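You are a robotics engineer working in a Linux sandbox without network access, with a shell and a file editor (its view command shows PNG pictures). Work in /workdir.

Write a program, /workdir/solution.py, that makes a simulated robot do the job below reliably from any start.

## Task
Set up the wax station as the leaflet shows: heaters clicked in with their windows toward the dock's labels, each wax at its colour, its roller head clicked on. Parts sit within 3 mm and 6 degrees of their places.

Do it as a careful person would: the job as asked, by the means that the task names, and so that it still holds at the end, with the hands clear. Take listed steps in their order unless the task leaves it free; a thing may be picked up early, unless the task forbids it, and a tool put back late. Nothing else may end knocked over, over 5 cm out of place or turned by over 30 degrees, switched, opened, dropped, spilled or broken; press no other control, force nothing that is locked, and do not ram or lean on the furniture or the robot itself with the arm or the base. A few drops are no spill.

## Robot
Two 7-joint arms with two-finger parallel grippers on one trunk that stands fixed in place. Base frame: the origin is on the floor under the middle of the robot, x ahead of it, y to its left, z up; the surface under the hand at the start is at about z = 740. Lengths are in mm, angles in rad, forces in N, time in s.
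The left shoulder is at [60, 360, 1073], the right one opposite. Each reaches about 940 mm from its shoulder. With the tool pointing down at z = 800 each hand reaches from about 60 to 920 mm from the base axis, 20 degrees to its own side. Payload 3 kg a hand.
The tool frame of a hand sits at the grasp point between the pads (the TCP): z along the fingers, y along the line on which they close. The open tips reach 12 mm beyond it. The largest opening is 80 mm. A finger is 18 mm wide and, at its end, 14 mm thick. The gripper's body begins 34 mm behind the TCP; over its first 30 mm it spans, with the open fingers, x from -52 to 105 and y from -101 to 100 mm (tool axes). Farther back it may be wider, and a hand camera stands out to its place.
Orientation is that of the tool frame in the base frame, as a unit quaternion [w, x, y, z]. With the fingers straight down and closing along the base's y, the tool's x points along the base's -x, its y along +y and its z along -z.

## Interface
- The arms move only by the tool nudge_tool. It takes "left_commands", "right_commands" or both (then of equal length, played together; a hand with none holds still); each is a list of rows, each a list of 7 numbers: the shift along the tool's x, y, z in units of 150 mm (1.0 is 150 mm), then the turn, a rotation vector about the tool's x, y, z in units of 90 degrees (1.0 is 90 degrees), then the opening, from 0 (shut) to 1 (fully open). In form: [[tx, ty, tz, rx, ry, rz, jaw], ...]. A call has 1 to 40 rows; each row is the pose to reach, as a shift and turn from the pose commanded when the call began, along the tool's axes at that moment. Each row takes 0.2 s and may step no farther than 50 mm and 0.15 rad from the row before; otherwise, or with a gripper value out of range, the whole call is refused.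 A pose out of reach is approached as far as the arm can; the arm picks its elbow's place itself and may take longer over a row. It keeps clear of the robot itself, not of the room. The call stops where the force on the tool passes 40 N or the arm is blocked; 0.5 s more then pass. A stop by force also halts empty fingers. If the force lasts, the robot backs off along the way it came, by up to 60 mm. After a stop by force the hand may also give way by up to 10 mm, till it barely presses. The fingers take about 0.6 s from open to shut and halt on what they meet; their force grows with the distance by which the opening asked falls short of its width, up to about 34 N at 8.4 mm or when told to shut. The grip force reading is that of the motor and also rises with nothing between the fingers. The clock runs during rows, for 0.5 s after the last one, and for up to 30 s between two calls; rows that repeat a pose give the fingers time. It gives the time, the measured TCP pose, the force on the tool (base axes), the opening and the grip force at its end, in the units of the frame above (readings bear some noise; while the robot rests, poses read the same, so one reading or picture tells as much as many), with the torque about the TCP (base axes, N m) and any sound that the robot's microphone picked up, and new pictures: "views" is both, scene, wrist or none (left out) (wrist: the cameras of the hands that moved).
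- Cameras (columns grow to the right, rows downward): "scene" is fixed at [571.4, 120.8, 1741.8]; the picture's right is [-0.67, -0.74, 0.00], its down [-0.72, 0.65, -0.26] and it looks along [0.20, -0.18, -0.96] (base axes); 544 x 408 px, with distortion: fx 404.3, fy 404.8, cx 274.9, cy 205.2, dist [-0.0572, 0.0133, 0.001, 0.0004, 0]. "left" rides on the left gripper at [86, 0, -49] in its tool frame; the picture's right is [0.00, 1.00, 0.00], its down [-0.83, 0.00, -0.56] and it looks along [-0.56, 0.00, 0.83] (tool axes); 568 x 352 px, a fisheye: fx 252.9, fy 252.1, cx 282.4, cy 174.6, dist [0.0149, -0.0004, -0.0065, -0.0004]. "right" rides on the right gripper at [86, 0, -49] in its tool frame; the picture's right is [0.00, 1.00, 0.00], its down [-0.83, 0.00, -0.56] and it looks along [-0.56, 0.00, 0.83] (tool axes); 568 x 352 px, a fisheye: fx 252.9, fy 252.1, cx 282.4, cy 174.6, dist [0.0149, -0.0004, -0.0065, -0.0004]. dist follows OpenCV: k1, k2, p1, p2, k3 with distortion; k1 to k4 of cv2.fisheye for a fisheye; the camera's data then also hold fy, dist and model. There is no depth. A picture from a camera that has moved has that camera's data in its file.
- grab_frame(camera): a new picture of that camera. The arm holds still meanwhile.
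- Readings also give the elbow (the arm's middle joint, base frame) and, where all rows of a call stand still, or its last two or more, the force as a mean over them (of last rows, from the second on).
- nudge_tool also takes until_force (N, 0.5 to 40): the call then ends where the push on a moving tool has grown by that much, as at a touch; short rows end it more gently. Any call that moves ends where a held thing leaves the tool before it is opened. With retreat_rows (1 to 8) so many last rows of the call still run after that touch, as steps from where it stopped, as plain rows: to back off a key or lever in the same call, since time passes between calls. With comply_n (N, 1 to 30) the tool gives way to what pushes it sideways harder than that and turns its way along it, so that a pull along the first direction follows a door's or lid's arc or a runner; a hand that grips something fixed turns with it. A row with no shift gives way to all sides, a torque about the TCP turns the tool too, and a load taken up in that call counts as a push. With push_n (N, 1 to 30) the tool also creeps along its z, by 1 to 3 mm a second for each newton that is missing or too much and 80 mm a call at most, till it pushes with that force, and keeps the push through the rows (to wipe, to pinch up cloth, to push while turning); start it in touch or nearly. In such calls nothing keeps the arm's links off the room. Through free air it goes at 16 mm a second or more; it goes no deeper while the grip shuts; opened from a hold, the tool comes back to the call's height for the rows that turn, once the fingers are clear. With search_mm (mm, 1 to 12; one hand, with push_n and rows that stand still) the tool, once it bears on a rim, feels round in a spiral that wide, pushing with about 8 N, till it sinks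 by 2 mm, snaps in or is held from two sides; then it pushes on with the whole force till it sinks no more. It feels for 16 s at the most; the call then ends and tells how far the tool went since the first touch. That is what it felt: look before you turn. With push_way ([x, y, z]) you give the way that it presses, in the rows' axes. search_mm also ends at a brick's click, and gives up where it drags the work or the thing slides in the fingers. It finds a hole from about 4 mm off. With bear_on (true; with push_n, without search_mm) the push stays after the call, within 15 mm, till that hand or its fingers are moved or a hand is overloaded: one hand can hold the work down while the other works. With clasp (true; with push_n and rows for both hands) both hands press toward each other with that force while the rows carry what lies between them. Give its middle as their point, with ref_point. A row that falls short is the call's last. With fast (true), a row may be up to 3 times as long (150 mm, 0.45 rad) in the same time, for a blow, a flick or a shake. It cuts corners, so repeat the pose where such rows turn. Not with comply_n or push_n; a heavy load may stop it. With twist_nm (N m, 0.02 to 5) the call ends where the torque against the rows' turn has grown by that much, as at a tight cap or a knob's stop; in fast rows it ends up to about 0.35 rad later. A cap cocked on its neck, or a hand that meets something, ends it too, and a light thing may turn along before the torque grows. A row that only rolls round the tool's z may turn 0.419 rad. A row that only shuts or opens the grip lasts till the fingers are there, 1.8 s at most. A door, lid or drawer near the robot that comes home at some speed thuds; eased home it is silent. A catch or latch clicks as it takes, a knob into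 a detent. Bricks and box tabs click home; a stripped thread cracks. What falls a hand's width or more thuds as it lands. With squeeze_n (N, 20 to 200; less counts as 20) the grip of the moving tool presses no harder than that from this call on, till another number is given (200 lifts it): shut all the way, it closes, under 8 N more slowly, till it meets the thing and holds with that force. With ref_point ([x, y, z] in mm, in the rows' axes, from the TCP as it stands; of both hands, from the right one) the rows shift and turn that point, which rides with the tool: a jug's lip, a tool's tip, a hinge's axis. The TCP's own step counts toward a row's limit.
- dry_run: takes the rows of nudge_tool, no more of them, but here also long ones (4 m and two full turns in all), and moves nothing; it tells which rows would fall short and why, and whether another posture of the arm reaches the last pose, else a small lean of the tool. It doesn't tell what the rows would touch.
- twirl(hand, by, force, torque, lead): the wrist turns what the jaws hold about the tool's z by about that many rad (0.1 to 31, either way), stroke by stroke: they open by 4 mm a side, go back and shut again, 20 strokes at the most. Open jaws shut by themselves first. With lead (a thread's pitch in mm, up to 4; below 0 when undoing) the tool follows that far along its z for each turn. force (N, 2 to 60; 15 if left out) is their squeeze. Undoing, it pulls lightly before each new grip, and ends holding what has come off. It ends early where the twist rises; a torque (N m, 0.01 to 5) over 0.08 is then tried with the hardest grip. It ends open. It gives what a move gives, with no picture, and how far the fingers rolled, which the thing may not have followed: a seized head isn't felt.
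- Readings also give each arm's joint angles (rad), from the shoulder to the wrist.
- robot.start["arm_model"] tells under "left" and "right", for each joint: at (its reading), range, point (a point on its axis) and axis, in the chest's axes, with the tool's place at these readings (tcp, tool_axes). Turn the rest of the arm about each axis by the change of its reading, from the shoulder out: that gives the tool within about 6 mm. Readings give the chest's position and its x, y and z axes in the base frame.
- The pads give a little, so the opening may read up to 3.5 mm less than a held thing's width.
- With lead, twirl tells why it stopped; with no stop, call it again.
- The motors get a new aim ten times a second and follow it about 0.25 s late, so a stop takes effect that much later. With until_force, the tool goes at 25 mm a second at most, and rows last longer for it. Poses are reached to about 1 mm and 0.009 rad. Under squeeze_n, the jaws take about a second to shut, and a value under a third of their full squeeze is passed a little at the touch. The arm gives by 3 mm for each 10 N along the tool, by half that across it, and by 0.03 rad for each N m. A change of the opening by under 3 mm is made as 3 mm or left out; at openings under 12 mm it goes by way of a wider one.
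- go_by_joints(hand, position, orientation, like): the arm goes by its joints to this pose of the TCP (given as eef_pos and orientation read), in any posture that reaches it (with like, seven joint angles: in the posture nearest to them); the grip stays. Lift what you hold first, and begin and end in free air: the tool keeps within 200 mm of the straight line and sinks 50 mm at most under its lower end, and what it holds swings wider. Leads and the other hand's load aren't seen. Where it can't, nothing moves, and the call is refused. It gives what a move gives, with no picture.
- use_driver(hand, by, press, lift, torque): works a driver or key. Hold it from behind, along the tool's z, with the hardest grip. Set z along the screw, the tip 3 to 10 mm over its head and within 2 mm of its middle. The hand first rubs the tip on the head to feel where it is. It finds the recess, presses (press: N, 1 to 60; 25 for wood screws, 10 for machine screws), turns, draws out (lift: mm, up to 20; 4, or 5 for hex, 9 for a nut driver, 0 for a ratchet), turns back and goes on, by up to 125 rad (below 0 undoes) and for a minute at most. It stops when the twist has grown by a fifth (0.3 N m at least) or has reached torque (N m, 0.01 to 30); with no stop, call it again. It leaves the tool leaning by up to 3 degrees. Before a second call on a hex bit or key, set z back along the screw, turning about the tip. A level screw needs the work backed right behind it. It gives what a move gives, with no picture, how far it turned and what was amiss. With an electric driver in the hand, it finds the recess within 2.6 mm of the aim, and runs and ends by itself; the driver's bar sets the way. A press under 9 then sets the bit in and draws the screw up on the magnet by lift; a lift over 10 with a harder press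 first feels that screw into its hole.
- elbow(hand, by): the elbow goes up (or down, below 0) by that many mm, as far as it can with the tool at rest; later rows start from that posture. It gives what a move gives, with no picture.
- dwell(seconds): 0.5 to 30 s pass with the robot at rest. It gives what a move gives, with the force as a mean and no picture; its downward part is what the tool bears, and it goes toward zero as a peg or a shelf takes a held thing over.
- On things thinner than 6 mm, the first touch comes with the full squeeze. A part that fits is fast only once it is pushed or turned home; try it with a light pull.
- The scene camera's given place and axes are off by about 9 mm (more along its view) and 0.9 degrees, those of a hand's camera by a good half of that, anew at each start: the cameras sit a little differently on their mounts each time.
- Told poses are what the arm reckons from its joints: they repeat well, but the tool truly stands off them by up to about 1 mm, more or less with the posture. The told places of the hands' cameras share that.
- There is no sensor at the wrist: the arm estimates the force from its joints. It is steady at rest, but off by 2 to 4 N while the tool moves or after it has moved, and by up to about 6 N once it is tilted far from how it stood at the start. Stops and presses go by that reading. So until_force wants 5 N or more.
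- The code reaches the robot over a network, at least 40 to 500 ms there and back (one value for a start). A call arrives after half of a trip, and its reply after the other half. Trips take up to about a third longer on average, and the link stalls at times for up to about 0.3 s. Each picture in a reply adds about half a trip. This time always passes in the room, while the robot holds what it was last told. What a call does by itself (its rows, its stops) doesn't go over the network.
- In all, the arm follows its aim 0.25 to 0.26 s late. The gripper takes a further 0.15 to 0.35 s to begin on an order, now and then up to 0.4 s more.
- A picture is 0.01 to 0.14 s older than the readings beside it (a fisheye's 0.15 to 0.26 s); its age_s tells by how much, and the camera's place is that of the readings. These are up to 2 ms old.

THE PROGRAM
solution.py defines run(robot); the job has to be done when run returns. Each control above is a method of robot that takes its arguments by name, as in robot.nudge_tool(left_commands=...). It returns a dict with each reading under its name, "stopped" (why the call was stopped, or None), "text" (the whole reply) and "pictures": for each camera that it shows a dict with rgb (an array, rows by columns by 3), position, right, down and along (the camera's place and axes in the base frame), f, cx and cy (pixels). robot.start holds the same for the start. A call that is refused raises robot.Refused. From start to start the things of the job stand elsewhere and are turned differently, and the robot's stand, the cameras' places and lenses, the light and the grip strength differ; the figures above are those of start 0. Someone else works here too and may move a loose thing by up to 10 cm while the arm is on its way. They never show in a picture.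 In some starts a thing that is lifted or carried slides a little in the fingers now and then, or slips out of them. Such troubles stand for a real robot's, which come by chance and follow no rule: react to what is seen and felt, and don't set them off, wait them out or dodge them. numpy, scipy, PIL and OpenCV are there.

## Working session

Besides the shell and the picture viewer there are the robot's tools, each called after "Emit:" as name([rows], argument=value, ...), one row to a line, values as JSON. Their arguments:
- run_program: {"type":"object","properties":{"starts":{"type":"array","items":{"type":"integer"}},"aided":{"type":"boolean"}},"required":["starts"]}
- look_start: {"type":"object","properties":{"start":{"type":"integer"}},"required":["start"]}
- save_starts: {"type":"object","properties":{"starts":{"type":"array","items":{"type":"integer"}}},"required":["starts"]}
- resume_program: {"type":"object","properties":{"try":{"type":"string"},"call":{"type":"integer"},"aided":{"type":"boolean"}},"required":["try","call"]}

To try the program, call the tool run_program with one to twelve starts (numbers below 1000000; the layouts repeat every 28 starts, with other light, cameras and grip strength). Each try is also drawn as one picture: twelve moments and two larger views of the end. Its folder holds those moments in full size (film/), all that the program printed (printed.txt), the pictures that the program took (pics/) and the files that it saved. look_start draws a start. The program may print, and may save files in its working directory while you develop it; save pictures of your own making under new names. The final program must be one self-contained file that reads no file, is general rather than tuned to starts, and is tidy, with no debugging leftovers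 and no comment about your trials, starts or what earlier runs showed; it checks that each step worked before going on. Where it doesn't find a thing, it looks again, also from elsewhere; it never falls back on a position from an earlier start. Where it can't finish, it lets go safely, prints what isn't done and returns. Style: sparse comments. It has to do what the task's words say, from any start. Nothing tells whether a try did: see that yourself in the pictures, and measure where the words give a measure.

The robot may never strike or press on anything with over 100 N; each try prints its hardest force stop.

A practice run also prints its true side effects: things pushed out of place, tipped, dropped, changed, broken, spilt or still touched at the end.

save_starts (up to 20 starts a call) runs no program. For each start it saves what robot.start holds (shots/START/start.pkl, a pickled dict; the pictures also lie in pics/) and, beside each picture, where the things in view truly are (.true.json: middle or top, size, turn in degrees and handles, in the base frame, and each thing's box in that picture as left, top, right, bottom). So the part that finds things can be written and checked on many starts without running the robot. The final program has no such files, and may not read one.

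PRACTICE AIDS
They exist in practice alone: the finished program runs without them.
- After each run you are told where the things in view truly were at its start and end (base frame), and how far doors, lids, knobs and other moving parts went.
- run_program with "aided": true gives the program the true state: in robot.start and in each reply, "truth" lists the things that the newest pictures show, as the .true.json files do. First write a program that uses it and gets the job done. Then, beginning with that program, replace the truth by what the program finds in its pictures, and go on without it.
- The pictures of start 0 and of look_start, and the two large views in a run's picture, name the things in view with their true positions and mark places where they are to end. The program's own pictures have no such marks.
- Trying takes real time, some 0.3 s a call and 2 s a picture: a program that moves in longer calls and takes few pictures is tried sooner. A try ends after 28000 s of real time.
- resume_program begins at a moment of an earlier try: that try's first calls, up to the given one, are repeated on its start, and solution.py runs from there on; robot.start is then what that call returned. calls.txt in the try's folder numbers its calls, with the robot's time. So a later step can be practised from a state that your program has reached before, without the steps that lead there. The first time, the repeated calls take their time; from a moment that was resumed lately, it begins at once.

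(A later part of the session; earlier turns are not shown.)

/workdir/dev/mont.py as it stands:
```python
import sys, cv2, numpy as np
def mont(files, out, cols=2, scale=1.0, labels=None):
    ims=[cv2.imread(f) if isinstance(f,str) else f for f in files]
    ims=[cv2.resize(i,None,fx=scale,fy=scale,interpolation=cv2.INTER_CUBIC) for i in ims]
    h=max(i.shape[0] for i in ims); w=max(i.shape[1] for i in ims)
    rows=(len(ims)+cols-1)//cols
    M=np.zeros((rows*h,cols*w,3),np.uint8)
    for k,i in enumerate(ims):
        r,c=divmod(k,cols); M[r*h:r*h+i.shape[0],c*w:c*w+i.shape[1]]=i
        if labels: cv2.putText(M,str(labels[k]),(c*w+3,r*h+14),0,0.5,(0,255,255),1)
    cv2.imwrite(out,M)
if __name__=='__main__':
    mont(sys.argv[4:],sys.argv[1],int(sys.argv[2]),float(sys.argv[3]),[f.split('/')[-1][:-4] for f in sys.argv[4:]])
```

```bash
cd /workdir; cat dev/src/60_job*
```

```text
# ---------------------------------------------------------------- the job

# Looks for the left hand, in the dock's frame: x, y, z, tilt, spin. The right hand mirrors them.
SURVEY = [(-200, -215, 250, 0, 0), (-40, -130, 205, 0, 0), (-120, -60, 195, 10, -60),
          (-100, -50, 195, 15, -110), (-50, -20, 160, 40, -180), (-60, -190, 270, 34, -180),
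          (-250, -190, 270, 34, -180), (-400, -190, 270, 34, -180)]
TALLEST = 116.0
FINGER_DROP = 15.0  # how far a tilted hand's fingertips reach below its grasp point
SLIDE = 15.0  # how far a carried part may have slid down in the fingers

# For each kind: what must be there first, what it sits in and how high; how far above its seat it
# enters, is lowered to in the grip, and is surely in; how far before the seat both show well;
# whether it clicks; the opening for pressing on its top.
Seating = collections.namedtuple(
    "Seating", "after base height entry lowest inside look_from snaps press_opening")
SEATING = {"heater": Seating(None, None, 18.0, 18.0, 8, 14.8, 45, True, 42),
           "wax": Seating("heater", "heater", 8.0, 92.0, 22, 70, 65, False, 13),
           "head": Seating("wax", "wax", 107.6, 8.4, -8, 4.5, 40, True, 0),
           "cover": Seating("head", "heater", 100.0, 43.6, -8, 10, 45, False, 20),
           "bottle": Seating(None, None, 18.0, 18.0, -8, 10, 65, False, 0)}
NUDGES = [(0, 0), (0, 0), (0, 1.4), (0, -1.4), (1.3, 0), (-1.3, 0), (0, 2.8), (0, -2.8)]
STEPS = [*((HEATER, colour) for colour in ("green", "yellow", "pink")),
         *((shapes[colour], colour) for shapes in (WAX, HEAD) for colour in WAXES),
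         *((COVER, colour) for colour in WAXES), (BOTTLE, "blue")]


class Job:
    def __init__(self, robot):
        self.arms = [Arm(robot, "left"), Arm(robot, "right")]
        self.scene = None
        self.stacks = {colour: {} for colour in SLOT_X}
        self.failed, self.dock_lost = [], False

    # -------------------------------------------------- getting about

    def park(self, arm):
        if arm.off(arm.rest)[0] > 30:
            arm.go(at_height(arm.tool, max(arm.tool[2, 3], 990)), arm.rest, within=30)
        if arm.is_wound_up():
            arm.unwind()

    def use(self, arm):
        for other in self.arms:
            if other is not arm or arm.is_wound_up() and not arm.load:
                self.park(other)

    def clear_heights(self, arm, tools, part, held, margin):
        """For each tool pose, the height from which on the hand and its load are clear of all."""
        heights = self.scene.site[2, 3] + np.arange(0, 400, margin / 2)
        things = Obstacles(boxes_of(self.scene.things(part)) + self.scene.floor())
        tools = np.array([at_height(T, z) for T in tools for z in heights])
        boxes = hand_boxes(width_in(part.shape, inverse(held)))
        gaps = np.minimum(arm_clearance(arm, things, boxes, tools, margin),
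                          things.clearance(part.shape.box, tools @ held, margin))
        return np.max((heights + margin / 2) * (gaps.reshape(-1, len(heights)) < margin), axis=1)

    def route(self, arm, start, goal):
        """Up from the start and over everything nearby, to above the goal."""
        corners = np.vstack([box_corners(*box) for box in hand_boxes(OPEN)])
        path = [start] + arm.between(start, goal, 30)
        hangs = max(-(corners @ T[2, :3]).min() for T in path)
        track = np.array([T[:2, 3] for T in path])
        tops = [apply(T, shape.corners)[:, 2].max() for shape, T in self.scene.things()
                if np.linalg.norm(track - T[:2, 3], axis=1).min() < 220]
        level = max(max([self.scene.site[2, 3] + TALLEST, *tops]) + 15 + hangs, goal[2, 3])
        return [at_height(start, max(level, start[2, 3])), at_height(goal, level)]

    def carry_route(self, arm, start, goal, part, held):
        """Like route, with a part in the hand: no higher than the things on the way call for."""
        path = [start] + arm.between(start, goal, 20)
        levels = maximum_filter1d(self.clear_heights(arm, path, part, held, 25), 3)
        levels[[0, -1]] = np.maximum(levels[[0, -1]], (start[2, 3], goal[2, 3]))
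        levels = np.minimum(np.maximum.accumulate(levels), np.maximum.accumulate(levels[::-1])[::-1])
        bends = np.r_[1, np.diff(levels, 2), 1]
        return [at_height(T, z) for T, z, bend in zip(path, levels, bends) if abs(bend) > 0.1]

    def travel(self, arm, goal):
        self.use(arm)
        if arm.load:
            arm.go(*self.carry_route(arm, arm.tool, goal, arm.load, arm.held), step=25, within=6)
        else:
            arm.go(*self.route(arm, arm.tool, goal), within=6)

    def look(self, arm):
        view = arm.look()
        view.balance(self.scene.site)
        return view

    def look_from(self, arm, x, y, z, tilt=34, spin=None):
        dock = self.scene.dock
        axes = attitude(heading(dock[:3, 1]), tilt, 180 if spin is None else spin)
        self.travel(arm, pose(axes, apply(dock, (x, y, z))))
        return self.look(arm)

    # -------------------------------------------------- finding things

    def find_dock(self):
        for x, y in ((660, 60), (660, -60), (600, 260), (600, -260), (760, 0)):
            arm = self.arms[y < 0]
            self.use(arm)
            arm.go(pose(DOWN, (x, y, 1010)), within=10)
            dock = rough_dock([arm.look()])
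            if dock is not None:
                return pose(turn(Z, heading(dock[:3, 0])), dock[:3, 3])
        raise Setback("the dock wasn't found")

    def survey(self):
        if restore(self): return  #DBG
        for arm in self.arms[::-1]:
            self.park(arm)
        self.scene = Scene(self.find_dock())
        views = [self.look_from(arm, x * arm.side, y, z, tilt, spin * arm.side)
                 for arm in self.arms for x, y, z, tilt, spin in SURVEY]
        self.scene = Scene(calibrate(views, self.scene.dock, 10))
        self.scene = Scene(calibrate(views, self.feel_height(self.arms[1]), 0.02))
        log('dock',self.scene.dock[:3,3],heading(self.scene.dock[:3,0]),[untwist(a.camera.error) for a in self.arms])  #DBG
        for view in views:
            view.balance(self.scene.site)
        self.find_in(views, self.scene.parts)

    def feel_height(self, arm):
        """Touches the dock's top. Gives the dock's pose with the height that was felt."""
        dock = self.scene.dock
        tool = dock @ pose(at=(80, -25, DOCK_TOP + FINGER_DROP)) @ hold(40, 0)
        arm.jaw = 20
        arm.go(at_height(arm.tool, tool[2, 3] + 180), shifted(tool, Z * 180))
        arm.lower(shifted(tool, Z * 10), step=25)
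        arm.lower(shifted(tool, -Z * 20), step=2)
        arm.push(5)
        error = arm.tool[2, 3] - tool[2, 3]
        arm.rise(180)
        return shifted(dock, Z * error) if abs(error) < 8 else dock

    def find_in(self, views, parts):
        for part in parts:
            T, sureness = self.scene.search(part.shape, views, self.scene.things())
            log('search',part.name,'%.2f'%sureness,compare(part.shape,T))  #DBG
            if sureness > 0.3:
                part.pose, part.found, part.evidence[:] = T, True, 0
                part.orient(views, self.scene.things(part))
                log('  oriented',part.evidence,compare(part.shape,part.pose))  #DBG

    def look_around(self, point):
        x, y, _ = apply(inverse(self.scene.dock), point)
        x, y = np.clip(x, -380, 420), np.clip(y - 70, -260, -90)
        arm = self.arms[int(x > 0)]
        return [self.look_from(arm, x + dx, y + dy, z) for dx, dy, z in
                ((-80, 0, 250), (80, 0, 250), (0, 50, 220), (0, -50, 220))]

    def look_everywhere(self):
        return [self.look_from(self.arms[int(x > 0)], x, y, 270) for x, y in
                ((-350, -200), (-200, -110), (-60, -210), (60, -110), (220, -210), (400, -150))]

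    def find_dock_again(self):
        views = self.look_around(self.scene.dock[:3, 3])
        dock = rough_dock(views)
        if dock is None:
            raise Setback("the dock wasn't found")
        self.scene.move_dock(dock @ inverse(self.scene.dock))
        group = [(DOCK, self.scene.dock)] + [(p.shape, p.pose) for p in self.scene.known() if p.seated]
        self.scene.move_dock(fit(group, views, self.scene.dock, (8, 8, 0.1, 0.02, 0.02, 2)).motion)
        log('NOTE dock again',self.scene.dock[:3,3],heading(self.scene.dock[:3,0]))  #DBG
        self.dock_lost = False

    def find_missing(self):
        if self.dock_lost:
            self.find_dock_again()

        def missing():
            return [p for p in self.scene.parts if not p.found and p.shape is not TRAY and p.searches < 3]

        while missing():
            part = missing()[0]
            near = part.pose is not None and part.searches != 1
            views = self.look_around(part.pose[:3, 3]) if near else self.look_everywhere()
            if near:
                self.confirm_around(part.pose[:3, 3], views)
            self.find_in(views, missing())
            part.searches = 0 if part.found else part.searches + 1

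    def confirm_around(self, point, views):
        """Looks again at the loose things that a fall there may have knocked."""
        for part in self.scene.known():
            if not part.seated and np.linalg.norm(part.pose[:2, 3] - point[:2]) < 130:
                T, sureness = self.scene.refine(part.shape, part.pose, views, self.scene.things(part))
                log('  confirm',part.name,'%.2f'%sureness,compare(part.shape,T))  #DBG
                part.found = sureness > 0.4
                if part.found:
                    part.pose = T

    def notice_changes(self, view, part):
        """Marks the loose things that this view doesn't show where they were. Tells if there are any."""
        changed = False
        for other in self.scene.known(part):
            if not other.seated and other.shape is not TRAY:
                rest = [(DOCK, self.scene.dock), (part.shape, part.pose)]
                rest += [(p.shape, p.pose) for p in self.scene.known(part) if p is not other]
                score, area = agreement(other.shape, other.pose[None], [view], free_masks([view], rest))
                if area[0] > 0.1 and score[0] < 0.3*area[0]: log('      doubt',other.name,'%.2f %.2f'%(score[0]/area[0],area[0]))  #DBG
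                if area[0] > 0.1 and score[0] < -0.3 * area[0] and other.pose[2, 2] > -0.9:
                    other.found, changed = False, True
        return changed

    def check_openings(self, heater):
        """Looks at a heater's faces till it is plain which end is open and which side has the window."""
        for k, opening in enumerate(OPENINGS):
            middle, normal = apply(heater.pose, HEATER.middle), heater.pose[:3, :3] @ opening.normal
            for outward, arm in itertools.product((normal, -normal), self.arms):
                tool = pose(attitude(0, 0, heading(-outward)),
                            middle + outward * (abs(HEATER.size @ opening.normal) / 2 + 22) + Z * 120)
                if (heater.evidence[k] < 0.6 and abs(normal[2]) < 0.7
                        and np.isfinite(awkwardness(arm, tool[None])[0])):
                    self.travel(arm, tool)
                    heater.orient([self.look(arm)], self.scene.things(heater))
                    log('  openings',heater.evidence,compare(HEATER,heater.pose))  #DBG

    # -------------------------------------------------- taking and putting down

    def confirm(self, part, view):
        """Corrects the part's pose by a view from close by, unless something else hides it there."""
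        shape, others, before = part.shape, self.scene.things(part), part.pose
        points = apply(before, shape.paint[0][:100])
        shown = np.mean(view.shows(view.project(points)) & ~hidden(view.pose[:3, 3], points, others, ()))
        T, sureness = self.scene.refine(shape, before, [view], others)
        log('  before grip',part.name,'%.2f shown %.2f'%(sureness,shown),'moved',T[:3,3]-part.pose[:3,3],compare(shape,T))  #DBG
        part.found = sureness > 0.3 or shown < 0.5
        if sureness > 0.3:
            part.pose = T
            part.orient([view], others)
        if self.notice_changes(view, part) or not part.found or degrees_between(before, part.pose) > 90:
            raise Setback("things aren't where they were")

    def pick(self, part, move):
        """Grips the part and lifts it gently."""
        arm, shape = move.arm, part.shape
        width = width_in(shape, move.grasp)
        part.pose, arm.jaw = move.start, opening_for(shape, move.grasp, move.skew)
        above = apply(part.pose, shape.corners)[:, 2].max() + FINGER_DROP + 12
        self.travel(arm, at_height(move.grip(part.pose), above + 35))
        for approach in (arm.sink, arm.go):
            self.confirm(part, self.look(arm))
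            tool = move.grip(part.pose)
            approach(at_height(tool, above), within=1.5)
        arm.lower(tool)
        if arm.off(tool)[0] < 4:
            arm.set_jaw(0, squeeze_n=20 if shape is COVER else 200)
        if abs(arm.opening + 1 - width) > 4:
            part.found = False
            raise Setback(f"the {part.name} wasn't gripped")
        arm.load, arm.held = part, inverse(move.grasp)
        arm.go(shifted(arm.tool, Z * 25), step=8)

    def check_hold(self, view, arm, margin=0.15):
        """Finds how the held part sits in the fingers. A slide has to fit better by the margin."""
        shape = arm.load.shape

        def fitted(slide, swing, slack=(4, 0.4, 4, 0.5, 6, 0.5), reaches=(12, 8, 5, 3, 2, 2)):
            T = shifted(view.tool @ pose(turn(Y, swing)) @ arm.held, -Z * slide)
            found = fit([(shape, T)], [view], view.tool, slack, reaches)
            return (found.support - 0.3) * found.length, found.support, found.motion @ T

        _, support, T = fitted(0, 0, (1.5, 0.4, 1.5, 0.3, 0.05, 0.3), (4, 3, 2, 2))
        note = '%.2f' % support  #DBG
        for swings in ((0,), (-20, -10, 10, 20)):
            _, better, slid = max((fitted(slide, swing) for slide in (0, 5, 10, 15) for swing in swings),
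                                  key=lambda found: found[0])
            note += ' %.2f' % better + ' SLID' * int(better > support + margin)  #DBG
            if better > support + margin:
                support, T = better, slid
            if support > 0.45:
                log('  in hand',arm.load.name,note,'change',fmt(inverse(view.tool@arm.held)@T),compare(shape,T))  #DBG
                arm.held = inverse(view.tool) @ T
                return
        log('  in hand',arm.load.name,note,'UNSEEN')  #DBG

    def put_down(self, arm, place):
        part, hover = arm.load, shifted(place, Z * (SLIDE + 6))
        self.travel(arm, arm.carrying(hover))
        arm.sink(arm.carrying(hover))
        self.check_hold(self.look(arm), arm)
        arm.go(arm.carrying(hover), within=1.5)
        arm.lower(arm.carrying(shifted(place, -Z * 8)), 6)
        if arm.off(arm.carrying(place))[0] > 7:
            raise Setback(f"there is no room to put the {part.name} down")
        arm.let_go(12)
        part.pose = place
        arm.rise(30)

    def shove(self, part):
        """Pushes a part out of a tight place with the fingertips. Tells whether that could be done."""
        for _, arm, start, end in Planner(self.scene, self.arms, part).shoves()[:6]:
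            self.use(arm)
            if arm.reaches([*self.route(arm, arm.tool, start), start, end]):
                log('NOTE shove',part.name,arm.name,start[:3,3],end[:3,3],start[:3,2])  #DBG
                arm.jaw = 0
                self.travel(arm, start)
                if arm.lower(start, step=10):
                    arm.move(end, step=5, until_force=8)
                part.pose = shifted(part.pose, (arm.tool - start)[:3, 3] * (1, 1, 0))
                arm.rise(50)
                return True
        return False

    # -------------------------------------------------- seating

    def seat_of(self, kind, colour):
        base = SEATING[kind].base
        under = self.stacks[colour][base].pose if base else self.scene.dock @ pose(at=(SLOT_X[colour], 5, 0))
        return shifted(under, Z * SEATING[kind].height)

    def check_seat(self, view, arm, colour):
        """Follows the dock, which slides easily, and what stands in it."""
        stack = list(self.stacks[colour].values())
        group = [(p.shape, p.pose) for p in stack] or [(DOCK, self.scene.dock)]
        others = [(p.shape, p.pose) for p in self.scene.known() if p.seated and p not in stack]
        seat = self.seat_of(arm.load.shape.kind, colour)
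        motion, support, *_ = fit(group, [view], seat, (3, 3, 0.1, 0.02, 0.02, 1), (8, 5, 3, 2, 2),
                                  others + [(arm.load.shape, view.tool @ arm.held)])
        log('  seat seen %.2f'%support,fmt(inverse(seat)@motion@seat))  #DBG
        if support < 0.3:
            self.dock_lost = True
            raise Setback("the seat isn't where it was")
        self.scene.move_dock(motion)

    def sight(self, arm, colour, tool, margin):
        """Looks at the held part and its seat together."""
        slid = inverse(tool) @ shifted(tool @ arm.held, -Z * SLIDE)
        clear = max(self.clear_heights(arm, [tool], arm.load, held, 5)[0] for held in (arm.held, slid))
        arm.sink(at_height(tool, max(tool[2, 3], clear)))
        view = self.look(arm)
        self.check_hold(view, arm, margin)
        self.check_seat(view, arm, colour)

    def insert(self, arm, colour, spun):
        """Takes the held part as far into its seat as the grip allows. Gives the way that is left."""
        kind = arm.load.shape.kind
        how = SEATING[kind]

        def over(height, nudge=(0, 0)):
            return arm.carrying(self.seat_of(kind, colour) @ pose(at=(*nudge, height)) @ spun)

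        def left():
            return arm.tool[2, 3] - over(0)[2, 3]

        self.travel(arm, over(how.entry + 25, (0, -how.look_from)))
        for attempt, nudge in enumerate(NUDGES):
            if nudge == (0, 0):
                before = over(how.entry + 8, (0, 12 * attempt - how.look_from))
                if attempt:
                    self.travel(arm, before)
                self.sight(arm, colour, before, 0.05 if attempt else 0.15)
                level = max(left(), how.entry + 8)
                arm.go(at_height(arm.tool, over(level)[2, 3]), over(level), step=20)
            arm.go(over(how.entry + 4, nudge), within=0.8, step=20)
            arm.lower(over(how.lowest, nudge))
            log('  lowered: left %.1f'%left(),truth_of(arm,arm.load.shape,arm.tool@arm.held))  #DBG
            if kind == "head" and -4 < left() < how.entry + 4:  # a head binds almost at once
                arm.push(18, 29, 3)
            elif kind == "wax" and left() < how.entry - 3.2:
                arm.move(shifted(arm.tool, Z * (how.lowest - left())), step=6, comply_n=3, until_force=33)
                arm.push(3)
            elif kind in ("cover", "bottle") and 2 < left() < how.entry - 3.2:
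                arm.push(12, 3)
            if kind == "head" and arm.clicked or -6 < left() < how.inside:
                if kind == "heater":  # the fingers have no room to open between two heaters
                    arm.go(shifted(arm.tool, Z * (13.5 - left())))
                log('  released: left %.1f'%left(),arm.clicked,truth_of(arm,arm.load.shape,arm.tool@arm.held))  #DBG
                return left()
            arm.go(at_height(arm.tool, over(how.entry + 8)[2, 3]), step=20)
        raise Setback(f"the {arm.load.name} didn't go in")

    def press(self, arm, part, forces):
        """Presses on the part's top with the fingertips. Gives how far it stands above its seat."""
        home = pose(arm.tool[:3, :3], apply(part.pose, Z * (part.shape.high[2] + FINGER_DROP)))
        arm.go(at_height(home, max(arm.tool[2, 3], home[2, 3] + 20)))
        arm.set_jaw(SEATING[part.shape.kind].press_opening)
        if not arm.lower(shifted(home, -Z * 10), step=3):
            arm.push(*forces)
        left = arm.tool[2, 3] - home[2, 3]
        log('  pressed: left %.1f'%left,arm.clicked,truth_of(arm,part.shape,part.pose))  #DBG
        arm.rise(30)
        return left

    def shows_in_seat(self, part, view, highest=0.0):
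        """Tells whether the view shows the part in its seat, or at most so far above it."""
        shape, others = part.shape, [(p.shape, p.pose) for p in self.scene.known(part)]
        for height in np.arange(0, highest + 4, 8):
            T = shifted(part.pose, Z * height)
            motion, support, *_ = fit([(shape, T)], [view], T, (1.5, 1.5, 4, 1, 1, 1), (5, 3, 2, 2), others)
            points, normals, colours = shape.paint
            tops = (normals[:, 2] > 0.5) & (colours != COLOURS.index("clear"))
            rows, columns = pixel_indices(view, apply(motion @ T, points[tops]))
            coloured = view.colours[rows, columns, colours[tops]][view.mask[rows, columns] > 0]
            log('  in seat',part.name,height,'%.2f'%support,'%.2f'%np.r_[coloured,0.5].mean(),(motion@T-T)[:3,3])  #DBG
            if (support > 0.55 and np.r_[coloured, 0.5].mean() > 0.3
                    and np.linalg.norm((motion @ T - T)[:2, 3]) < 4):
                return True
        return False

    def seat(self, arm, colour, end):
        part, kind = arm.load, arm.load.shape.kind
        how = SEATING[kind]
        spun = inverse(self.seat_of(kind, colour)) @ end
        arm.clicked = False
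        try:
            left = max(self.insert(arm, colour, spun), 0)
            arm.let_go(5)
        except Slip:
            log('SETBACK',_sys.exc_info()[1],'at',part.pose[:3,3])  #DBG
            if np.linalg.norm(part.pose[:2, 3] - self.seat_of(kind, colour)[:2, 3]) > 10:
                raise
            left = how.entry
        part.pose, part.found = self.seat_of(kind, colour) @ spun, False
        for rise in (55 if kind == "wax" else 40, 30):
            arm.rise(rise)
            if self.shows_in_seat(part, self.look(arm), left):
                break
        else:
            left = self.press(arm, part, [4])
        for presses in range(4):
            if left < -2.5:
                self.stacks[colour].pop(kind, None)
                part.found = part.seated = False
                raise Setback(f"the {part.name} isn't in its seat")
            part.found, part.seated, self.stacks[colour][kind] = True, True, part
            part.home = arm.clicked if how.snaps else left < 2.2
            if part.home or presses == 3:
                break
            left = self.press(arm, part, (18, 29, 3))

    # -------------------------------------------------- the steps

    def reachable(self, part, move):
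        arm, held = move.arm, inverse(move.grasp)
        self.use(arm)
        start, end = move.grip(move.start), move.end @ move.grasp
        entry = shifted(end, Z * (SEATING[part.shape.kind].entry + 8 if move.seats else 15))
        return arm.reaches([*self.route(arm, arm.tool, start), start,
                            *self.carry_route(arm, start, entry, part, held), end])

    def options(self, parts, seat):
        """Moves that bring one of the parts closer to the seat, the best first."""
        planners = [(part, Planner(self.scene, self.arms, part)) for part in parts]
        for tier in (Planner.direct, Planner.by_spot):
            moves = [(move, part) for part, planner in planners for move in tier(planner, seat)[:6]]
            yield from sorted(moves, key=lambda option: option[0].cost)
        for part, planner in planners:
            for other, blocked in planner.blockers(seat):
                for move in Planner(self.scene, self.arms, other).aside(blocked)[:6]:
                    yield move, other

    def choose(self, shape, colour):
        """The best move that an arm can make and that hasn't failed before, with its part."""
        parts = [p for p in self.scene.known() if p.shape is shape and not p.seated]
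        for part in parts if shape is HEATER else []:
            self.check_openings(part)
        for move, part in self.options(parts, self.seat_of(shape.kind, colour)):
            log('plan',part.name,describe(move))  #DBG
            if not any(map(move.resembles, self.failed)) and self.reachable(part, move):
                return move, part
        self.failed.clear()
        for part in parts:
            if self.shove(part):
                break
        raise Setback(f"no way was found to bring a {shape.kind} to its seat")

    def advance(self, shape, colour):
        """Makes one move toward seating a part."""
        checkpoint(self)  #DBG
        self.find_missing()
        move, part = self.choose(shape, colour)
        try:
            self.pick(part, move)
            if move.seats:
                self.seat(move.arm, colour, move.end)
            else:
                self.put_down(move.arm, move.end)
        except Setback as setback:
            log('SETBACK',setback)  #DBG
            if not isinstance(setback, Slip) and not self.dock_lost:
                self.failed.append(move)
            self.free_hand(move.arm, move.grip(move.start) @ inverse(move.grasp))

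    def free_hand(self, arm, origin):
        """Puts a held part back where it came from, or else down where the hand is."""
        if arm.load:
            with contextlib.suppress(Setback):
                return self.put_down(arm, origin)
            log('SETBACK in putting back')  #DBG
        self.lay_down(arm)

    def lay_down(self, arm):
        if arm.load:
            arm.lower(at_height(arm.tool, self.scene.site[2, 3]), 6)
            arm.load.pose, arm.load.found = arm.tool @ arm.held, False
        arm.let_go(12 if arm.jaw == 0 else 0)
        arm.rise(40)

    def install(self, shape, colour):
        after, stack, stuck = SEATING[shape.kind].after, self.stacks[colour], 0
        for _ in range(14):
            if shape.kind in stack or after and after not in stack or stuck == 4:
                break
            try:
                self.advance(shape, colour)
            except Setback:
                log('SETBACK outside a move',_sys.exc_info()[1])  #DBG
                stuck += 1
                for part in self.scene.parts:
                    if part.shape is shape and not part.seated:
                        part.found, part.searches = False, 0

    def is_in_seat(self, part, colour):
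        """Looks for a part in its seat, and feels for it where the pictures leave a doubt."""
        arm = self.arms[int(SLOT_X[colour] > 0)]
        if any(self.shows_in_seat(part, self.look_from(arm, SLOT_X[colour] + dx, -60, 240))
               for dx in (0, 30, -30)):
            return True
        self.travel(arm, pose(self.scene.dock[:3, :3], part.pose[:3, 3]) @ hold(40, part.shape.high[2] + 40))
        return self.press(arm, part, [4]) > -2.5

    def inspect(self):
        """Goes over the station and strikes off what has come away."""
        for colour, stack in self.stacks.items():
            while stack and not self.is_in_seat(list(stack.values())[-1], colour):
                _, part = stack.popitem()
                part.found = part.seated = False
                log('NOTE missing at inspection',part.name)  #DBG

    def work(self):
        self.survey()
        for _ in range(3):
            for shape, colour in STEPS:
                log('=====',shape.kind,colour)  #DBG
                if shape.kind == STOP_AT: checkpoint(self); return  #DBG
                self.install(shape, colour)
            self.inspect()
            if all(shape.kind in self.stacks[colour] for shape, colour in STEPS):
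                break

    def withdraw(self):
        for arm in self.arms:
            try:
                if arm.load:
                    self.lay_down(arm)
                self.park(arm)
            except Setback as setback:
                print(f"Trouble in withdrawing: {setback}.")

    def report(self):
        for shape, colour in STEPS:
            part = self.stacks[colour].get(shape.kind)
            if part is None or not part.home:
                state = "isn't pressed home" if part else "isn't in place"
                print(f"Not done: the {shape.kind} at the {colour} label {state}.")


def run(robot):
    robot = spy(robot)  #DBG
    job = Job(robot)
    try:
        job.work()
    except Exception as trouble:
        log('NOTE CRASH',__import__('traceback').format_exc()[-600:])  #DBG
        print(f"Stopped: {trouble}.")
    job.withdraw()
    job.report()
```

```bash
cd /workdir; cat dev/src/40_arm*; cat dev/x_free.py; cat dev/debug.py
```

```text
# ---------------------------------------------------------------- arms

DOWN = np.diag([-1.0, 1.0, -1.0])
OPEN = 80.0
EASY_JOINTS = [-0.1, 0.1, 0.0, 2.0, 0.0, 1.0, -2.1]


class Setback(Exception):
    """A step didn't go as it should."""


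class Slip(Setback):
    """The held part has left the fingers."""


def attitude(azimuth, tilt, spin):
    """Tool axes with the fingers tilted from straight down toward the azimuth."""
    return turn(Z, azimuth) @ turn(Y, -tilt) @ turn(Z, spin - azimuth) @ DOWN


def spin_of(T):
    return heading((T[..., 1, 1] - T[..., 0, 0], -T[..., 0, 1] - T[..., 1, 0]))


def at_height(T, z):
    return shifted(T, Z * (z - T[2, 3]))


class Arm:
    def __init__(self, robot, name):
        self.robot, self.name, self.camera = robot, name, Camera()
        self.side = 1 if name == "left" else -1
        self.shoulder = np.array([60.0, 360.0 * self.side, 1073.0])
        self.rest = pose(attitude(0, 0, -120 * self.side), (620, 460 * self.side, 1050))
        self.load, self.held = None, None  # the part in the fingers, and its pose in the tool frame
        self.clicked = False
        self.take(robot.start)
        self.jaw = min(self.opening, OPEN)

    def take(self, reply):
        w, x, y, z = reply[self.name + "_orientation"]
        self.tool = pose(Rotation.from_quat([x, y, z, w]).as_matrix(), reply[self.name + "_eef_pos"])
        self.opening = reply[self.name + "_opening"]
        self.joints = reply[self.name + "_joint angles"]
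        heard = str(reply.get("heard"))
        self.clicked = (self.clicked or "snap" in heard) and "pop" not in heard
        self.force = np.linalg.norm(reply[self.name + "_contact_force"])
        self.stopped = reply.get("stopped")

    def coordinates(self, T):
        """Position, swing of the fingers from straight down, and spin within the wrist's range."""
        swing = unit(np.cross(-Z, T[:3, 2])) * np.arccos(np.clip(-T[2, 2], -1, 1))
        middle = heading(T[:3, 3] - 207 * T[:3, 2] - self.shoulder) - 45 * self.side
        return np.r_[T[:3, 3], swing, np.radians(middle + wrapped(spin_of(T) - middle))]

    def between(self, start, end, step, angle=0.13):
        a, b = self.coordinates(start), self.coordinates(end)
        d = b - a
        count = int(max(np.linalg.norm(d[:3]) / step, np.linalg.norm(d[3:]) / angle)) + 1
        c = a + d * np.linspace(0, 1, count + 1)[1:, None]
        axes = Rotation.from_rotvec(c[:, 3:6]) * Rotation.from_rotvec(c[:, 6:] * Z)
        return [pose(R @ DOWN, at) for R, at in zip(axes.as_matrix(), c[:, :3])]

    def path(self, stops, step, angle=0.13):
        return [T for a, b in zip([self.tool, *stops], stops) for T in self.between(a, b, step, angle)]

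    def rows(self, path):
        rows, last = [], np.zeros(3)
        for T in path:
            shift, swing = np.split(untwist(inverse(self.tool) @ T), 2)
            last = min(swing, swing - 2 * np.pi * unit(swing), key=lambda v: np.linalg.norm(v - last))
            rows.append([*(shift / 150).tolist(), *(last / (np.pi / 2)).tolist(), float(self.jaw / OPEN)])
        return rows

    def reaches(self, stops):
        for step in range(100, 1000, 100):
            path = self.path(stops, step, step / 200)
            if len(path) <= 40:
                break
        try:
            reply = self.robot.dry_run(**{self.name + "_commands": self.rows(path)})
        except self.robot.Refused:
            return False
        return "every row is in reach" in reply

    def send(self, path, **options):
        rows = {self.name + "_commands": self.rows(path)}
        opening = self.opening
        try:
            reply = self.robot.nudge_tool(**rows, views="none", **options)
        except self.robot.Refused as refusal:
            raise Setback(f"a move was refused: {refusal}") from None
        self.take(reply)
        log('   ',self.name[0],len(path),options,'jaw %.0f'%self.jaw,'->',self.tool[:3,3],'off',self.tool[:3,3]-path[-1][:3,3],'%.1f'%self.off(path[-1])[1],'F',np.array(reply[self.name+'_contact_force']),'op',self.opening,'q',np.array(self.joints),reply['clock'],self.stopped or '',reply.get('heard') or '',level=1)  #DBG
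        if self.load and ("left the tool" in str(self.stopped) or self.opening < opening - 6):
            part, self.load = self.load, None
            part.pose, part.found = self.tool @ self.held, False
            raise Slip(f"the {part.name} slipped out")

    def move(self, *stops, step=40, **options):
        """Goes through the stops. Tells whether nothing ended the move early."""
        stops = list(stops)
        while stops:
            path = []
            while stops:
                leg = self.between(path[-1] if path else self.tool, stops[0], step)
                for T in leg:
                    if len(path) == 40 or degrees_between(self.tool, T) > 150:
                        break
                    path.append(T)
                else:
                    stops.pop(0)
                    continue
                break
            self.send(path, **options)
            if self.stopped:
                return False
        return True

    def off(self, T):
        return np.linalg.norm(T[:3, 3] - self.tool[:3, 3]), degrees_between(T, self.tool)

    def go(self, *stops, within=3.0, step=40):
        """Moves through free air and makes sure of arriving."""
        goal = stops[-1]
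        for _ in range(4):
            if not self.move(*stops, step=step):
                raise Setback(f"the {self.name} arm was stopped: {self.stopped}")
            far, turned = self.off(goal)
            if far < within and turned < max(within / 2, 0.45):
                return
            if self.force > 15:
                raise Setback(f"the {self.name} hand met something")
            stops = [goal]
        if far > 6 or turned > 4:
            raise Setback(f"the {self.name} arm fell short by {far:.0f} mm")

    def is_wound_up(self):
        """Passing over the shoulder can leave its joints half a turn off, close to their ends."""
        return max(abs(self.joints[0]), abs(self.joints[2])) > 1.6

    def unwind(self):
        x, y, z, w = Rotation.from_matrix(self.rest[:3, :3]).as_quat().tolist()
        with contextlib.suppress(self.robot.Refused):
            self.take(self.robot.go_by_joints(hand=self.name, position=self.rest[:3, 3].tolist(),
                                              orientation=[w, x, y, z], like=EASY_JOINTS))
        log('  unwound',self.name,np.array(self.joints),self.stopped or '')  #DBG

    def set_jaw(self, opening, **options):
        self.jaw = min(opening, OPEN)
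        self.send([self.tool] * 3, **options)

    def lower(self, T, force=8, step=5):
        """Goes down to a pose gently. Tells whether it got there without touching anything."""
        return self.move(T, step=step, until_force=force)

    def sink(self, T, within=3.0):
        """Goes down into room that should be free, ready to stop at a touch."""
        if not self.lower(T, 12, step=25):
            raise Setback(f"the {self.name} hand met something on its way down")
        if self.off(T)[0] > within:
            self.go(T, within=within)

    def push(self, *forces):
        """Pushes straight down with one force after the other."""
        for force in forces:
            self.send([self.tool] * 8, push_n=force, push_way=(-self.tool[2, :3]).tolist(), comply_n=3)

    def carrying(self, T):
        """The tool pose that puts the held part at a pose."""
        return T @ inverse(self.held)

    def let_go(self, by):
        self.load = None
        self.set_jaw(self.opening + by)

    def rise(self, by):
        self.go(shifted(self.tool, Z * by), step=20)

    def look(self):
        picture = self.robot.grab_frame(camera=self.name)["pictures"][self.name]
        return View(picture, self.camera, self.opening)

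def run(robot):
    robot = spy(robot); arm = Arm(robot, 'right'); top = arm.tool; w = arm.opening
    def truth():
        robot.grab_frame(camera='right')
        L = [t for t in DBG['last'] if 'cover' in t['name']]
        t = min(L, key=lambda t: np.linalg.norm(np.array(t['centre']) - arm.tool[:3, 3]))
        return t, np.array(t['centre']) - arm.tool[:3, 3]
    t, rel = truth(); print('start', t['centre'], t['yaw'], t['tilt'], rel, 'opening', w, 'y axis', arm.tool[:3, 1], flush=True)
    for way in WAYS:
        if t['centre'][2] < 778: break
        arm.jaw = w
        arm.lower(shifted(top, -Z * 40), 6, step=3); low = arm.tool; side = -np.sign(rel @ low[:3, 1]) * 0
        if way == 'open': arm.set_jaw(80)
        if way == 'regrip': arm.set_jaw(0, squeeze_n=20); arm.set_jaw(w)
        if way == 'press': arm.push(12); arm.push(3)
        if way == 'pressopen': arm.push(12); arm.jaw = min(80, w + 12); arm.push(12); arm.push(3)
        if way == 'deeper': arm.move(shifted(low, -Z * 10), step=2, until_force=25)
        if way == 'rock': arm.move(low @ pose(turn(Y, 12)), low @ pose(turn(Y, -12)), low, step=5, until_force=20)
        if way == 'roll': arm.move(low @ pose(turn(X, 8)), low @ pose(turn(X, -8)), low, step=5, until_force=20)
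        if way == 'spin': arm.move(low @ pose(turn(Z, 20)), low @ pose(turn(Z, -20)), low, step=5)
        if way == 'shake': arm.send([shifted(low, Z * 3 + low[:3, 1] * s) for s in (8, -8, 8, -8, 0)])
        if way == 'wait': robot.dwell(seconds=20)
        s, f = arm.stopped, arm.force
        arm.move(top, step=20)
        t, rel = truth(); print(way, 'low %.1f' % low[2, 3], 'F %.1f' % f, str(s)[:60], t['centre'], t['yaw'], t['tilt'], rel, flush=True)


import pickle, atexit, sys as _sys
np.set_printoptions(precision=1, suppress=True, linewidth=220)
DBG = dict(truth={}, shots=[], robot=None, fine=[], last=[])
def log(*a, level=0):
    line = ' '.join(str(x) for x in a)
    open('fine.txt', 'a').write(line + '\n')
    pass
def fmt(T):
    v = untwist(T); return '%s %s' % (v[:3], np.degrees(v[3:]))
def _match(shape, name):
    k = {'dock': 'dock', 'heater': 'roll-on', 'cover': 'cover', 'bottle': 'bottle', 'tray': 'tray'}.get(shape.kind)
    if shape.kind == 'wax': k = WAXES[shape.colour] + ' wax'
    if shape.kind == 'head': k = shape.colour + ' roller'
    return k in name
def compare(shape, T):
    if T is None: return 'none'
    m = apply(T, shape.middle); L = [t for t in DBG['last'] + list(DBG['truth'].values()) if _match(shape, t['name'])]
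    tilt = np.degrees(np.arccos(np.clip(T[2, 2], -1, 1)))
    s = 'at %s yaw %.0f tilt %.0f' % (m, heading(T[:3, 0]), tilt)
    if not L: return s
    t = min(L, key=lambda t: np.linalg.norm(m - t['centre']))
    return s + ' | true-me %s yaw %.0f tilt %s' % (t['centre'] - m, t['yaw'], t['tilt'])
def truth_of(arm, shape, T):
    if not DBG['truth']: return ''
    DBG['robot'].grab_frame(camera=arm.name)
    return compare(shape, T)
def describe(m):
    f = lambda T: 'az%4.0f t%3.0f%s L%.0f' % (heading(T[:3, 2]), np.degrees(np.arccos(-T[2, 2])), '^' if T[2, 0] > 0 else 'v', np.linalg.norm(wrists(m.arm, T[None])[0] - m.arm.shoulder))
    return '%s c%.1f %s -> %s h%.0f %s' % (m.arm.name, m.cost, f(m.start @ m.grasp), f(m.end @ m.grasp), m.grasp[2, 3], 'SEAT' if m.seats else 'to %s %s skew %d' % (m.end[:3, 3], 'up' if is_upright(m.end) else 'lying', m.skew))
class spy:
    def __init__(s, robot):
        s.r = robot; DBG['robot'] = s; s.open = {h: robot.start[h + '_opening'] for h in ('left', 'right')}; s.n = 0
    def __getattr__(s, n): return getattr(s.r, n)
    def nudge_tool(s, **k):
        r = s.r.nudge_tool(**k); s.n += 1
        for h in s.open: s.open[h] = r[h + '_opening']
        return r
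    def go_by_joints(s, **k):
        s.n += 1; return s.r.go_by_joints(**k)
    def dry_run(s, **k):
        s.n += 1; r = s.r.dry_run(**k)
        if 'every row is in reach' not in r: log('    dry run:', r['text'][:300])
        return r
    def grab_frame(s, camera):
        r = s.r.grab_frame(camera=camera); s.n += 1
        DBG['last'] = r.get('truth') or []
        for t in DBG['last']: DBG['truth'][(t['name'], tuple(t['centre']))] = t
        log('    [shot %d call %d]' % (len(DBG['shots']), s.n), level=1)
        DBG['shots'].append(0)
        with open('shots.pk', 'ab') as f:
            pickle.dump(dict(cam=camera, pic=r['pictures'][camera], truth=r.get('truth'), read={camera + '_opening': s.open[camera]}), f)
        return r
def checkpoint(job):
    sc = job.scene; P = sc.parts
    st = dict(site=sc.site, dock=sc.dock, parts=[{k: v for k, v in p.__dict__.items() if k != 'shape'} for p in P],
              stacks={c: {k: P.index(p) for k, p in s.items()} for c, s in job.stacks.items()},
              cams=[a.camera.error for a in job.arms], jaws=[a.jaw for a in job.arms], tools=[a.tool for a in job.arms])
    DBG['robot'].dwell(seconds=0.5); DBG['robot'].n += 1
    pickle.dump(st, open('state_%d.pk' % DBG['robot'].n, 'wb')); log('  CHECKPOINT', DBG['robot'].n, level=1)
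def restore(job):
    if DBG['robot'].start['clock'] < 1: return False
    import base64
    st = pickle.loads(base64.b64decode(RESUME[1])); DBG['robot'].n = RESUME[0]
    print('restored', [a.tool[:3, 3] - T[:3, 3] for a, T in zip(job.arms, st['tools'])])
    job.scene = sc = Scene(st['site']); sc.dock = st['dock']
    for p, d in zip(sc.parts, st['parts']): p.__dict__.update(d)
    job.stacks = {c: {k: sc.parts[i] for k, i in s.items()} for c, s in st['stacks'].items()}
    for a, e, j in zip(job.arms, st['cams'], st['jaws']): a.camera.error, a.jaw = e, j
    return True
STOP_AT = None
```

```bash
cd /workdir; cat dev/src/10_geom*; cat dev/lib.py
```

```text
"""Sets up the wax station: heaters, waxes, roller heads, covers and oil, in the leaflet's order.

Poses are 4 x 4 matrices in the base frame, in mm. A part's own frame has its origin in the
middle of its foot, x along its width, z up, and its front toward -y.
"""
import collections
import contextlib
import functools
import itertools

import cv2
import numpy as np
from scipy.ndimage import maximum_filter1d
from scipy.optimize import least_squares
from scipy.spatial import ConvexHull
from scipy.spatial.transform import Rotation

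X, Y, Z = np.eye(3)


# ---------------------------------------------------------------- poses

def pose(rotation=None, at=(0, 0, 0)):
    T = np.eye(4)
    if rotation is not None:
        T[:3, :3] = rotation
    T[:3, 3] = at
    return T


def turn(axis, degrees):
    return Rotation.from_rotvec(np.radians(degrees) * np.asarray(axis, float)).as_matrix()


def inverse(T):
    return pose(T[:3, :3].T, -T[:3, :3].T @ T[:3, 3])


def apply(T, points):
    return np.asarray(points, float) @ T[:3, :3].T + T[:3, 3]


def shifted(T, by):
    return pose(T[:3, :3], T[:3, 3] + by)


def twist(six):
    return pose(Rotation.from_rotvec(six[3:]).as_matrix(), six[:3])


def untwist(T):
    return np.r_[T[:3, 3], Rotation.from_matrix(T[:3, :3]).as_rotvec()]


def degrees_between(A, B):
    return np.degrees(np.arccos(np.clip((np.trace(A[:3, :3].T @ B[:3, :3]) - 1) / 2, -1, 1)))


def heading(vector):
    return np.degrees(np.arctan2(vector[1], vector[0]))


def wrapped(degrees, period=360.0):
    return (degrees + period / 2) % period - period / 2


def unit(v):
    return v / (np.linalg.norm(v, axis=-1, keepdims=True) + 1e-12)


def box_corners(low, high):
    return np.array(list(itertools.product(*zip(low, high))), float)


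def grid(low, high, pitch):
    """Points on the level z = 0."""
    return np.array(list(itertools.product(np.arange(low[0], high[0], pitch),
                                           np.arange(low[1], high[1], pitch), [0.0])))


# ---------------------------------------------------------------- shapes

COLOURS = ["green", "pink", "red", "yellow", "blue", "purple", "white", "pale", "clear", "shade"]


def ring(width, depth, radius, at=(0, 0, 0), axes=(X, Y), steps=4):
    """A rounded rectangle, counter-clockwise about axes[0] x axes[1]."""
    points = []
    for k, (sx, sy) in enumerate(((1, 1), (-1, 1), (-1, -1), (1, -1))):
        for a in np.radians(90 * k + np.linspace(0, 90, steps + 1)):
            u = sx * (width / 2 - radius) + radius * np.cos(a)
            v = sy * (depth / 2 - radius) + radius * np.sin(a)
            points.append(np.asarray(at) + u * axes[0] + v * axes[1])
    return np.array(points)


def loft(*sections, steps=4):
    """Corners of a solid with the sections (height, width, depth, corner radius)."""
    return np.vstack([ring(w, d, r, (0, 0, z), steps=steps) for z, w, d, r in sections])


class Solid:
    """A convex piece of a shape."""

    def __init__(self, corners, colour, weight=1.0):
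        hull = ConvexHull(corners)
        self.corners = corners[hull.vertices]
        self.planes = np.unique(hull.equations.round(4), axis=0)
        self.colour, self.weight = colour, weight

    def outside(self, points):
        return (points @ self.planes[:, :3].T + self.planes[:, 3]).max(-1)

    def span(self, eye, points):
        """Where the rays from the eye (0) to the points (1) enter and leave the solid."""
        start = self.planes[:, :3] @ eye + self.planes[:, 3]
        rate = (points - eye) @ self.planes[:, :3].T
        rate[np.abs(rate) < 1e-9] = 1e-9
        t = -start / rate
        return np.where(rate < 0, t, -np.inf).max(1), np.where(rate > 0, t, np.inf).min(1)


class Mark:
    """An outline on a face of a shape, with the given colour inside it."""

    def __init__(self, points, normal, colour, weight=1.0):
        self.points, self.normal, self.colour, self.weight = points, normal, colour, weight


class Shape:
    def __init__(self, kind, colour, solids, marks=()):
        self.kind, self.colour, self.solids, self.marks = kind, colour, solids, marks
        corners = np.vstack([solid.corners for solid in solids])
        self.low, self.high = corners.min(0), corners.max(0)
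        self.size, self.middle = self.high - self.low, (self.high + self.low) / 2
        self.box = np.array([(self.low, self.high)])
        self.corners = corners[ConvexHull(corners).vertices]
        self.paint = self.painted_points()

    def outside(self, points):
        return np.min([solid.outside(points) for solid in self.solids], axis=0)

    def painted_points(self, count=700):
        """Points all over the surface, with their normals and colours."""
        random = np.random.default_rng(0)
        hulls = [ConvexHull(solid.corners) for solid in self.solids]
        faces = np.vstack([hull.points[hull.simplices] for hull in hulls])
        normals = np.vstack([hull.equations[:, :3] for hull in hulls])
        plain = [solid.colour for solid, hull in zip(self.solids, hulls) for _ in hull.simplices]
        areas = np.linalg.norm(np.cross(faces[:, 1] - faces[:, 0], faces[:, 2] - faces[:, 0]), axis=1)
        chosen = random.choice(len(faces), count, p=areas / areas.sum())
        points = np.einsum("nk,nki->ni", random.dirichlet((1, 1, 1), count), faces[chosen])
        normals = normals[chosen]
        colours = np.array([COLOURS.index(self.colour_at(p, normal, plain[k]))
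                            for p, normal, k in zip(points, normals, chosen)])
        keep = (self.outside(points + normals) > 0.5) & (colours != COLOURS.index("shade"))
        if self.kind == "cover":
            keep &= normals[:, 2] > -0.9
        return points[keep], normals[keep], colours[keep]

    def colour_at(self, point, normal, plain):
        for mark in self.marks:
            low, high = mark.points.min(0) - 1, mark.points.max(0) + 1
            if normal @ mark.normal > 0.9 and np.all((low <= point) & (point <= high)):
                return mark.colour
        return plain


SLOT_X = {"yellow": -105.0, "pink": -30.0, "green": 45.0, "blue": 115.0}
SLOT_Y, DOCK_TOP = 4.4, 36.0
WAXES = {"yellow": "honey", "pink": "rose", "green": "aloe"}


def dock_shape():
    marks = []
    for colour, x in SLOT_X.items():
        marks.append(Mark(ring(57.8, 21, 6, (x, -32, DOCK_TOP)), Z, colour))
        size = (35.2, 35.2, 17.6) if colour == "blue" else (61.4, 37.6, 7)
        marks.append(Mark(ring(*size, (x, SLOT_Y, DOCK_TOP), steps=6), Z, "shade"))
    body = loft((0, 299.3, 99.2, 15.5), (34.5, 299.3, 99.2, 15.5), (36, 297, 97, 14))
    return Shape("dock", "purple", [Solid(body, "purple", 0.3)], marks)


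def heater_shape():
    body = loft((0, 59.6, 35.8, 5.3), (100, 59.6, 35.8, 5.3))
    mouth = Mark(ring(50.2, 25.3, 3, (0, 0, 100)), Z, "shade")
    window = Mark(ring(11.4, 50.3, 5.7, (0, -18, 63), (X, Z)), -Y, "shade", 0.5)
    return Shape("heater", "pale", [Solid(body, "pale")], [mouth, window])


def wax_shape(colour):
    body = loft((0, 49.2, 24.2, 2.6), (107.6, 49.2, 24.2, 2.6))
    neck = loft((107.6, 36.6, 13, 2), (116, 36.6, 13, 2))
    labels = [Mark(ring(40.2, 31, 0.5, (0, 12.1 * side, 19.5), (-side * X, Z), 1), side * Y, "white")
              for side in (-1, 1)]
    return Shape("wax", colour, [Solid(body, colour), Solid(neck, colour)], labels)


def head_shape(colour, roller):
    body = loft((0, 46.4, 22.1, 3.5), (12.3, 46.4, 22.1, 3.5), (19.2, min(roller + 6, 45), 12.5, 1))
    wheel = np.vstack([ring(11, 11, 5.5, (x, 0, 22.3), (Y, Z)) for x in (-roller / 2, roller / 2)])
    return Shape("head", colour, [Solid(body, colour), Solid(wheel, "white")])


def cover_shape():
    body = loft((0, 55.8, 30.6, 4.7), (46, 55.8, 30.6, 4.7), (48, 52, 26.6, 2.7))
    rim = [Mark(ring(55.8, 30.6, 4.7), -Z, "clear"), Mark(ring(52.4, 27.2, 3), -Z, "shade", 0.5)]
    return Shape("cover", "clear", [Solid(body, "clear")], rim)


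def bottle_shape():
    bands = ((((0, 32), (2, 34.4), (24, 34.4)), "blue"), (((24, 34.4), (70, 34.4)), "white"),
             (((70, 34.4), (84, 34.4), (94, 19)), "blue"), (((94, 20.6), (112, 20.6)), "white"))
    return Shape("bottle", "blue", [
        Solid(loft(*[(z, d, d, d / 2) for z, d in sections], steps=6), colour)
        for sections, colour in bands])


DOCK, HEATER, COVER, BOTTLE = dock_shape(), heater_shape(), cover_shape(), bottle_shape()
TRAY = Shape("tray", "red", [Solid(loft((0, 92, 82, 8), (24, 100, 90, 10)), "red")])
BOARD = Shape("board", "shade", [Solid(loft((-8, 650, 340, 14), (0, 650, 340, 14)), "shade")])
WAX = {colour: wax_shape(colour) for colour in WAXES}
HEAD = {colour: head_shape(colour, roller)
        for colour, roller in (("yellow", 40.2), ("pink", 24.8), ("green", 14))}

# In the dock's frame: the board under it, and the stretch of the table where things may be.
BOARD_AT = pose(at=(0, -85, 0))
WORKTOP = np.array([(-470.0, -275.0), (560.0, 120.0)])
import glob, pickle, json, sys, time
for _f in sorted(glob.glob('/workdir/dev/src/*.py')): exec(compile(open(_f).read(),_f,'exec'))
exec(open('/workdir/dev/debug.py').read())
def log(*a,level=0): print(*a)
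np.set_printoptions(precision=2,suppress=True,linewidth=200)
sys.path.insert(0,'/workdir/dev')
from mont import mont
def shape_of(n):
    if 'dock' in n: return DOCK
    if 'heater' in n: return HEATER
    if 'cover' in n: return COVER
    if 'bottle' in n: return BOTTLE
    if 'tray' in n: return TRAY
    for c,w in WAXES.items():
        if w+' wax' in n: return WAX[c]
        if c+' roller' in n: return HEAD[c]
class Lazy:
    def __init__(s,S,cams): s.S,s.cams,s.site,s.cache=S,cams,None,{}
    def __getitem__(s,i):
        if i not in s.cache:
            if len(s.cache)>40: s.cache.pop(next(iter(s.cache)))
            x=s.S[i]; v=View(x['pic'],s.cams[x['cam']],x['read'][x['cam']+'_opening'])
            if s.site is not None: v.balance(s.site)
            s.cache[i]=v
        return s.cache[i]
    def keys(s): return [i for i,x in enumerate(s.S) if x['cam']!='scene']
    def __iter__(s): return iter(s.keys())
    def __len__(s): return len(s.S)
    def values(s): return [s[i] for i in s.keys()]
    def items(s): return [(i,s[i]) for i in s.keys()]
def load(run):
    import os
    if os.path.exists(f'/workdir/runs/{run}/shots.pkl'): S=pickle.load(open(f'/workdir/runs/{run}/shots.pkl','rb'))
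    else:
        S=[]; f=open(f'/workdir/runs/{run}/shots.pk','rb')
        while f.peek(1): S.append(pickle.load(f))
    cams={'left':Camera(),'right':Camera()}
    V=Lazy(S,cams)
    T={}
    for s in S:
        for t in s['truth'] or []: T[(t['name'],tuple(t['centre']))]=t
    return S,cams,V,list(T.values())
def true_pose(t):
    sh=shape_of(t['name']); R=turn(Z,t['yaw'])
    return pose(R,np.array(t['centre'])-Z*t['size'][2]/2)
def draw(view,group,sc=3,reach=3,others=(),crop=None,found=True):
    im=cv2.resize(view.smooth[...,::-1].astype(np.uint8),None,fx=sc,fy=sc,interpolation=cv2.INTER_CUBIC)
    m=cv2.resize(view.mask,None,fx=sc,fy=sc,interpolation=cv2.INTER_NEAREST)
    cv2.drawContours(im,cv2.findContours(m,cv2.RETR_LIST,cv2.CHAIN_APPROX_NONE)[0],-1,(255,255,0),1)
    e=Edges(view,group,reach,others)
    for p,w,o,f in zip(e.pixels,e.way,e.offset,e.firmness()):
        a=(p+0.5)*sc-0.5; b=(p+w*o+0.5)*sc-0.5
        if found and f>0.1: cv2.line(im,tuple((a*16).astype(int)),tuple((b*16).astype(int)),(0,255,255),1,cv2.LINE_AA,4)
        cv2.circle(im,tuple((a*16).astype(int)),12,(0,0,255),-1,cv2.LINE_AA,4)
    if crop and len(e.pixels):
        c=(e.pixels.min(0)+e.pixels.max(0))/2*sc; x0=int(np.clip(c[0]-crop[0]/2,0,im.shape[1]-crop[0])); y0=int(np.clip(c[1]-crop[1]/2,0,im.shape[0]-crop[1]))
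        im=im[y0:y0+crop[1],x0:x0+crop[0]]
    return im
def load_state(run):
    S,cams,V,T=load(run)
    f=sorted(glob.glob(f'/workdir/runs/{run}/state_*.pk'),key=lambda s:int(s.split('_')[-1][:-3]))[0]
    st=pickle.load(open(f,'rb')); cams['left'].error,cams['right'].error=st['cams']
    V.site=st['site']
    return V,st
def cmap(v):
    pal=np.array([(0,255,0),(180,105,255),(0,0,255),(0,220,255),(255,80,0),(200,0,140),(155,155,155),(100,100,100),(120,120,60),(0,0,0)],np.float32)
    return np.clip(v.colours@pal,0,255).astype(np.uint8)*(v.mask[...,None]>0)
class FakeArm(Arm):
    def __init__(s,n):
        s.name=n; s.side=1 if n=='left' else -1; s.shoulder=np.array([60.,360*s.side,1073])
arms=[FakeArm('left'),FakeArm('right')]
def scene_from(run,n):
    st=pickle.load(open(f'/workdir/runs/{run}/state_{n}.pk','rb')); sc=Scene(st['site']); sc.dock=st['dock']
    for p,d in zip(sc.parts,st['parts']): p.__dict__.update(d)
    return sc
```

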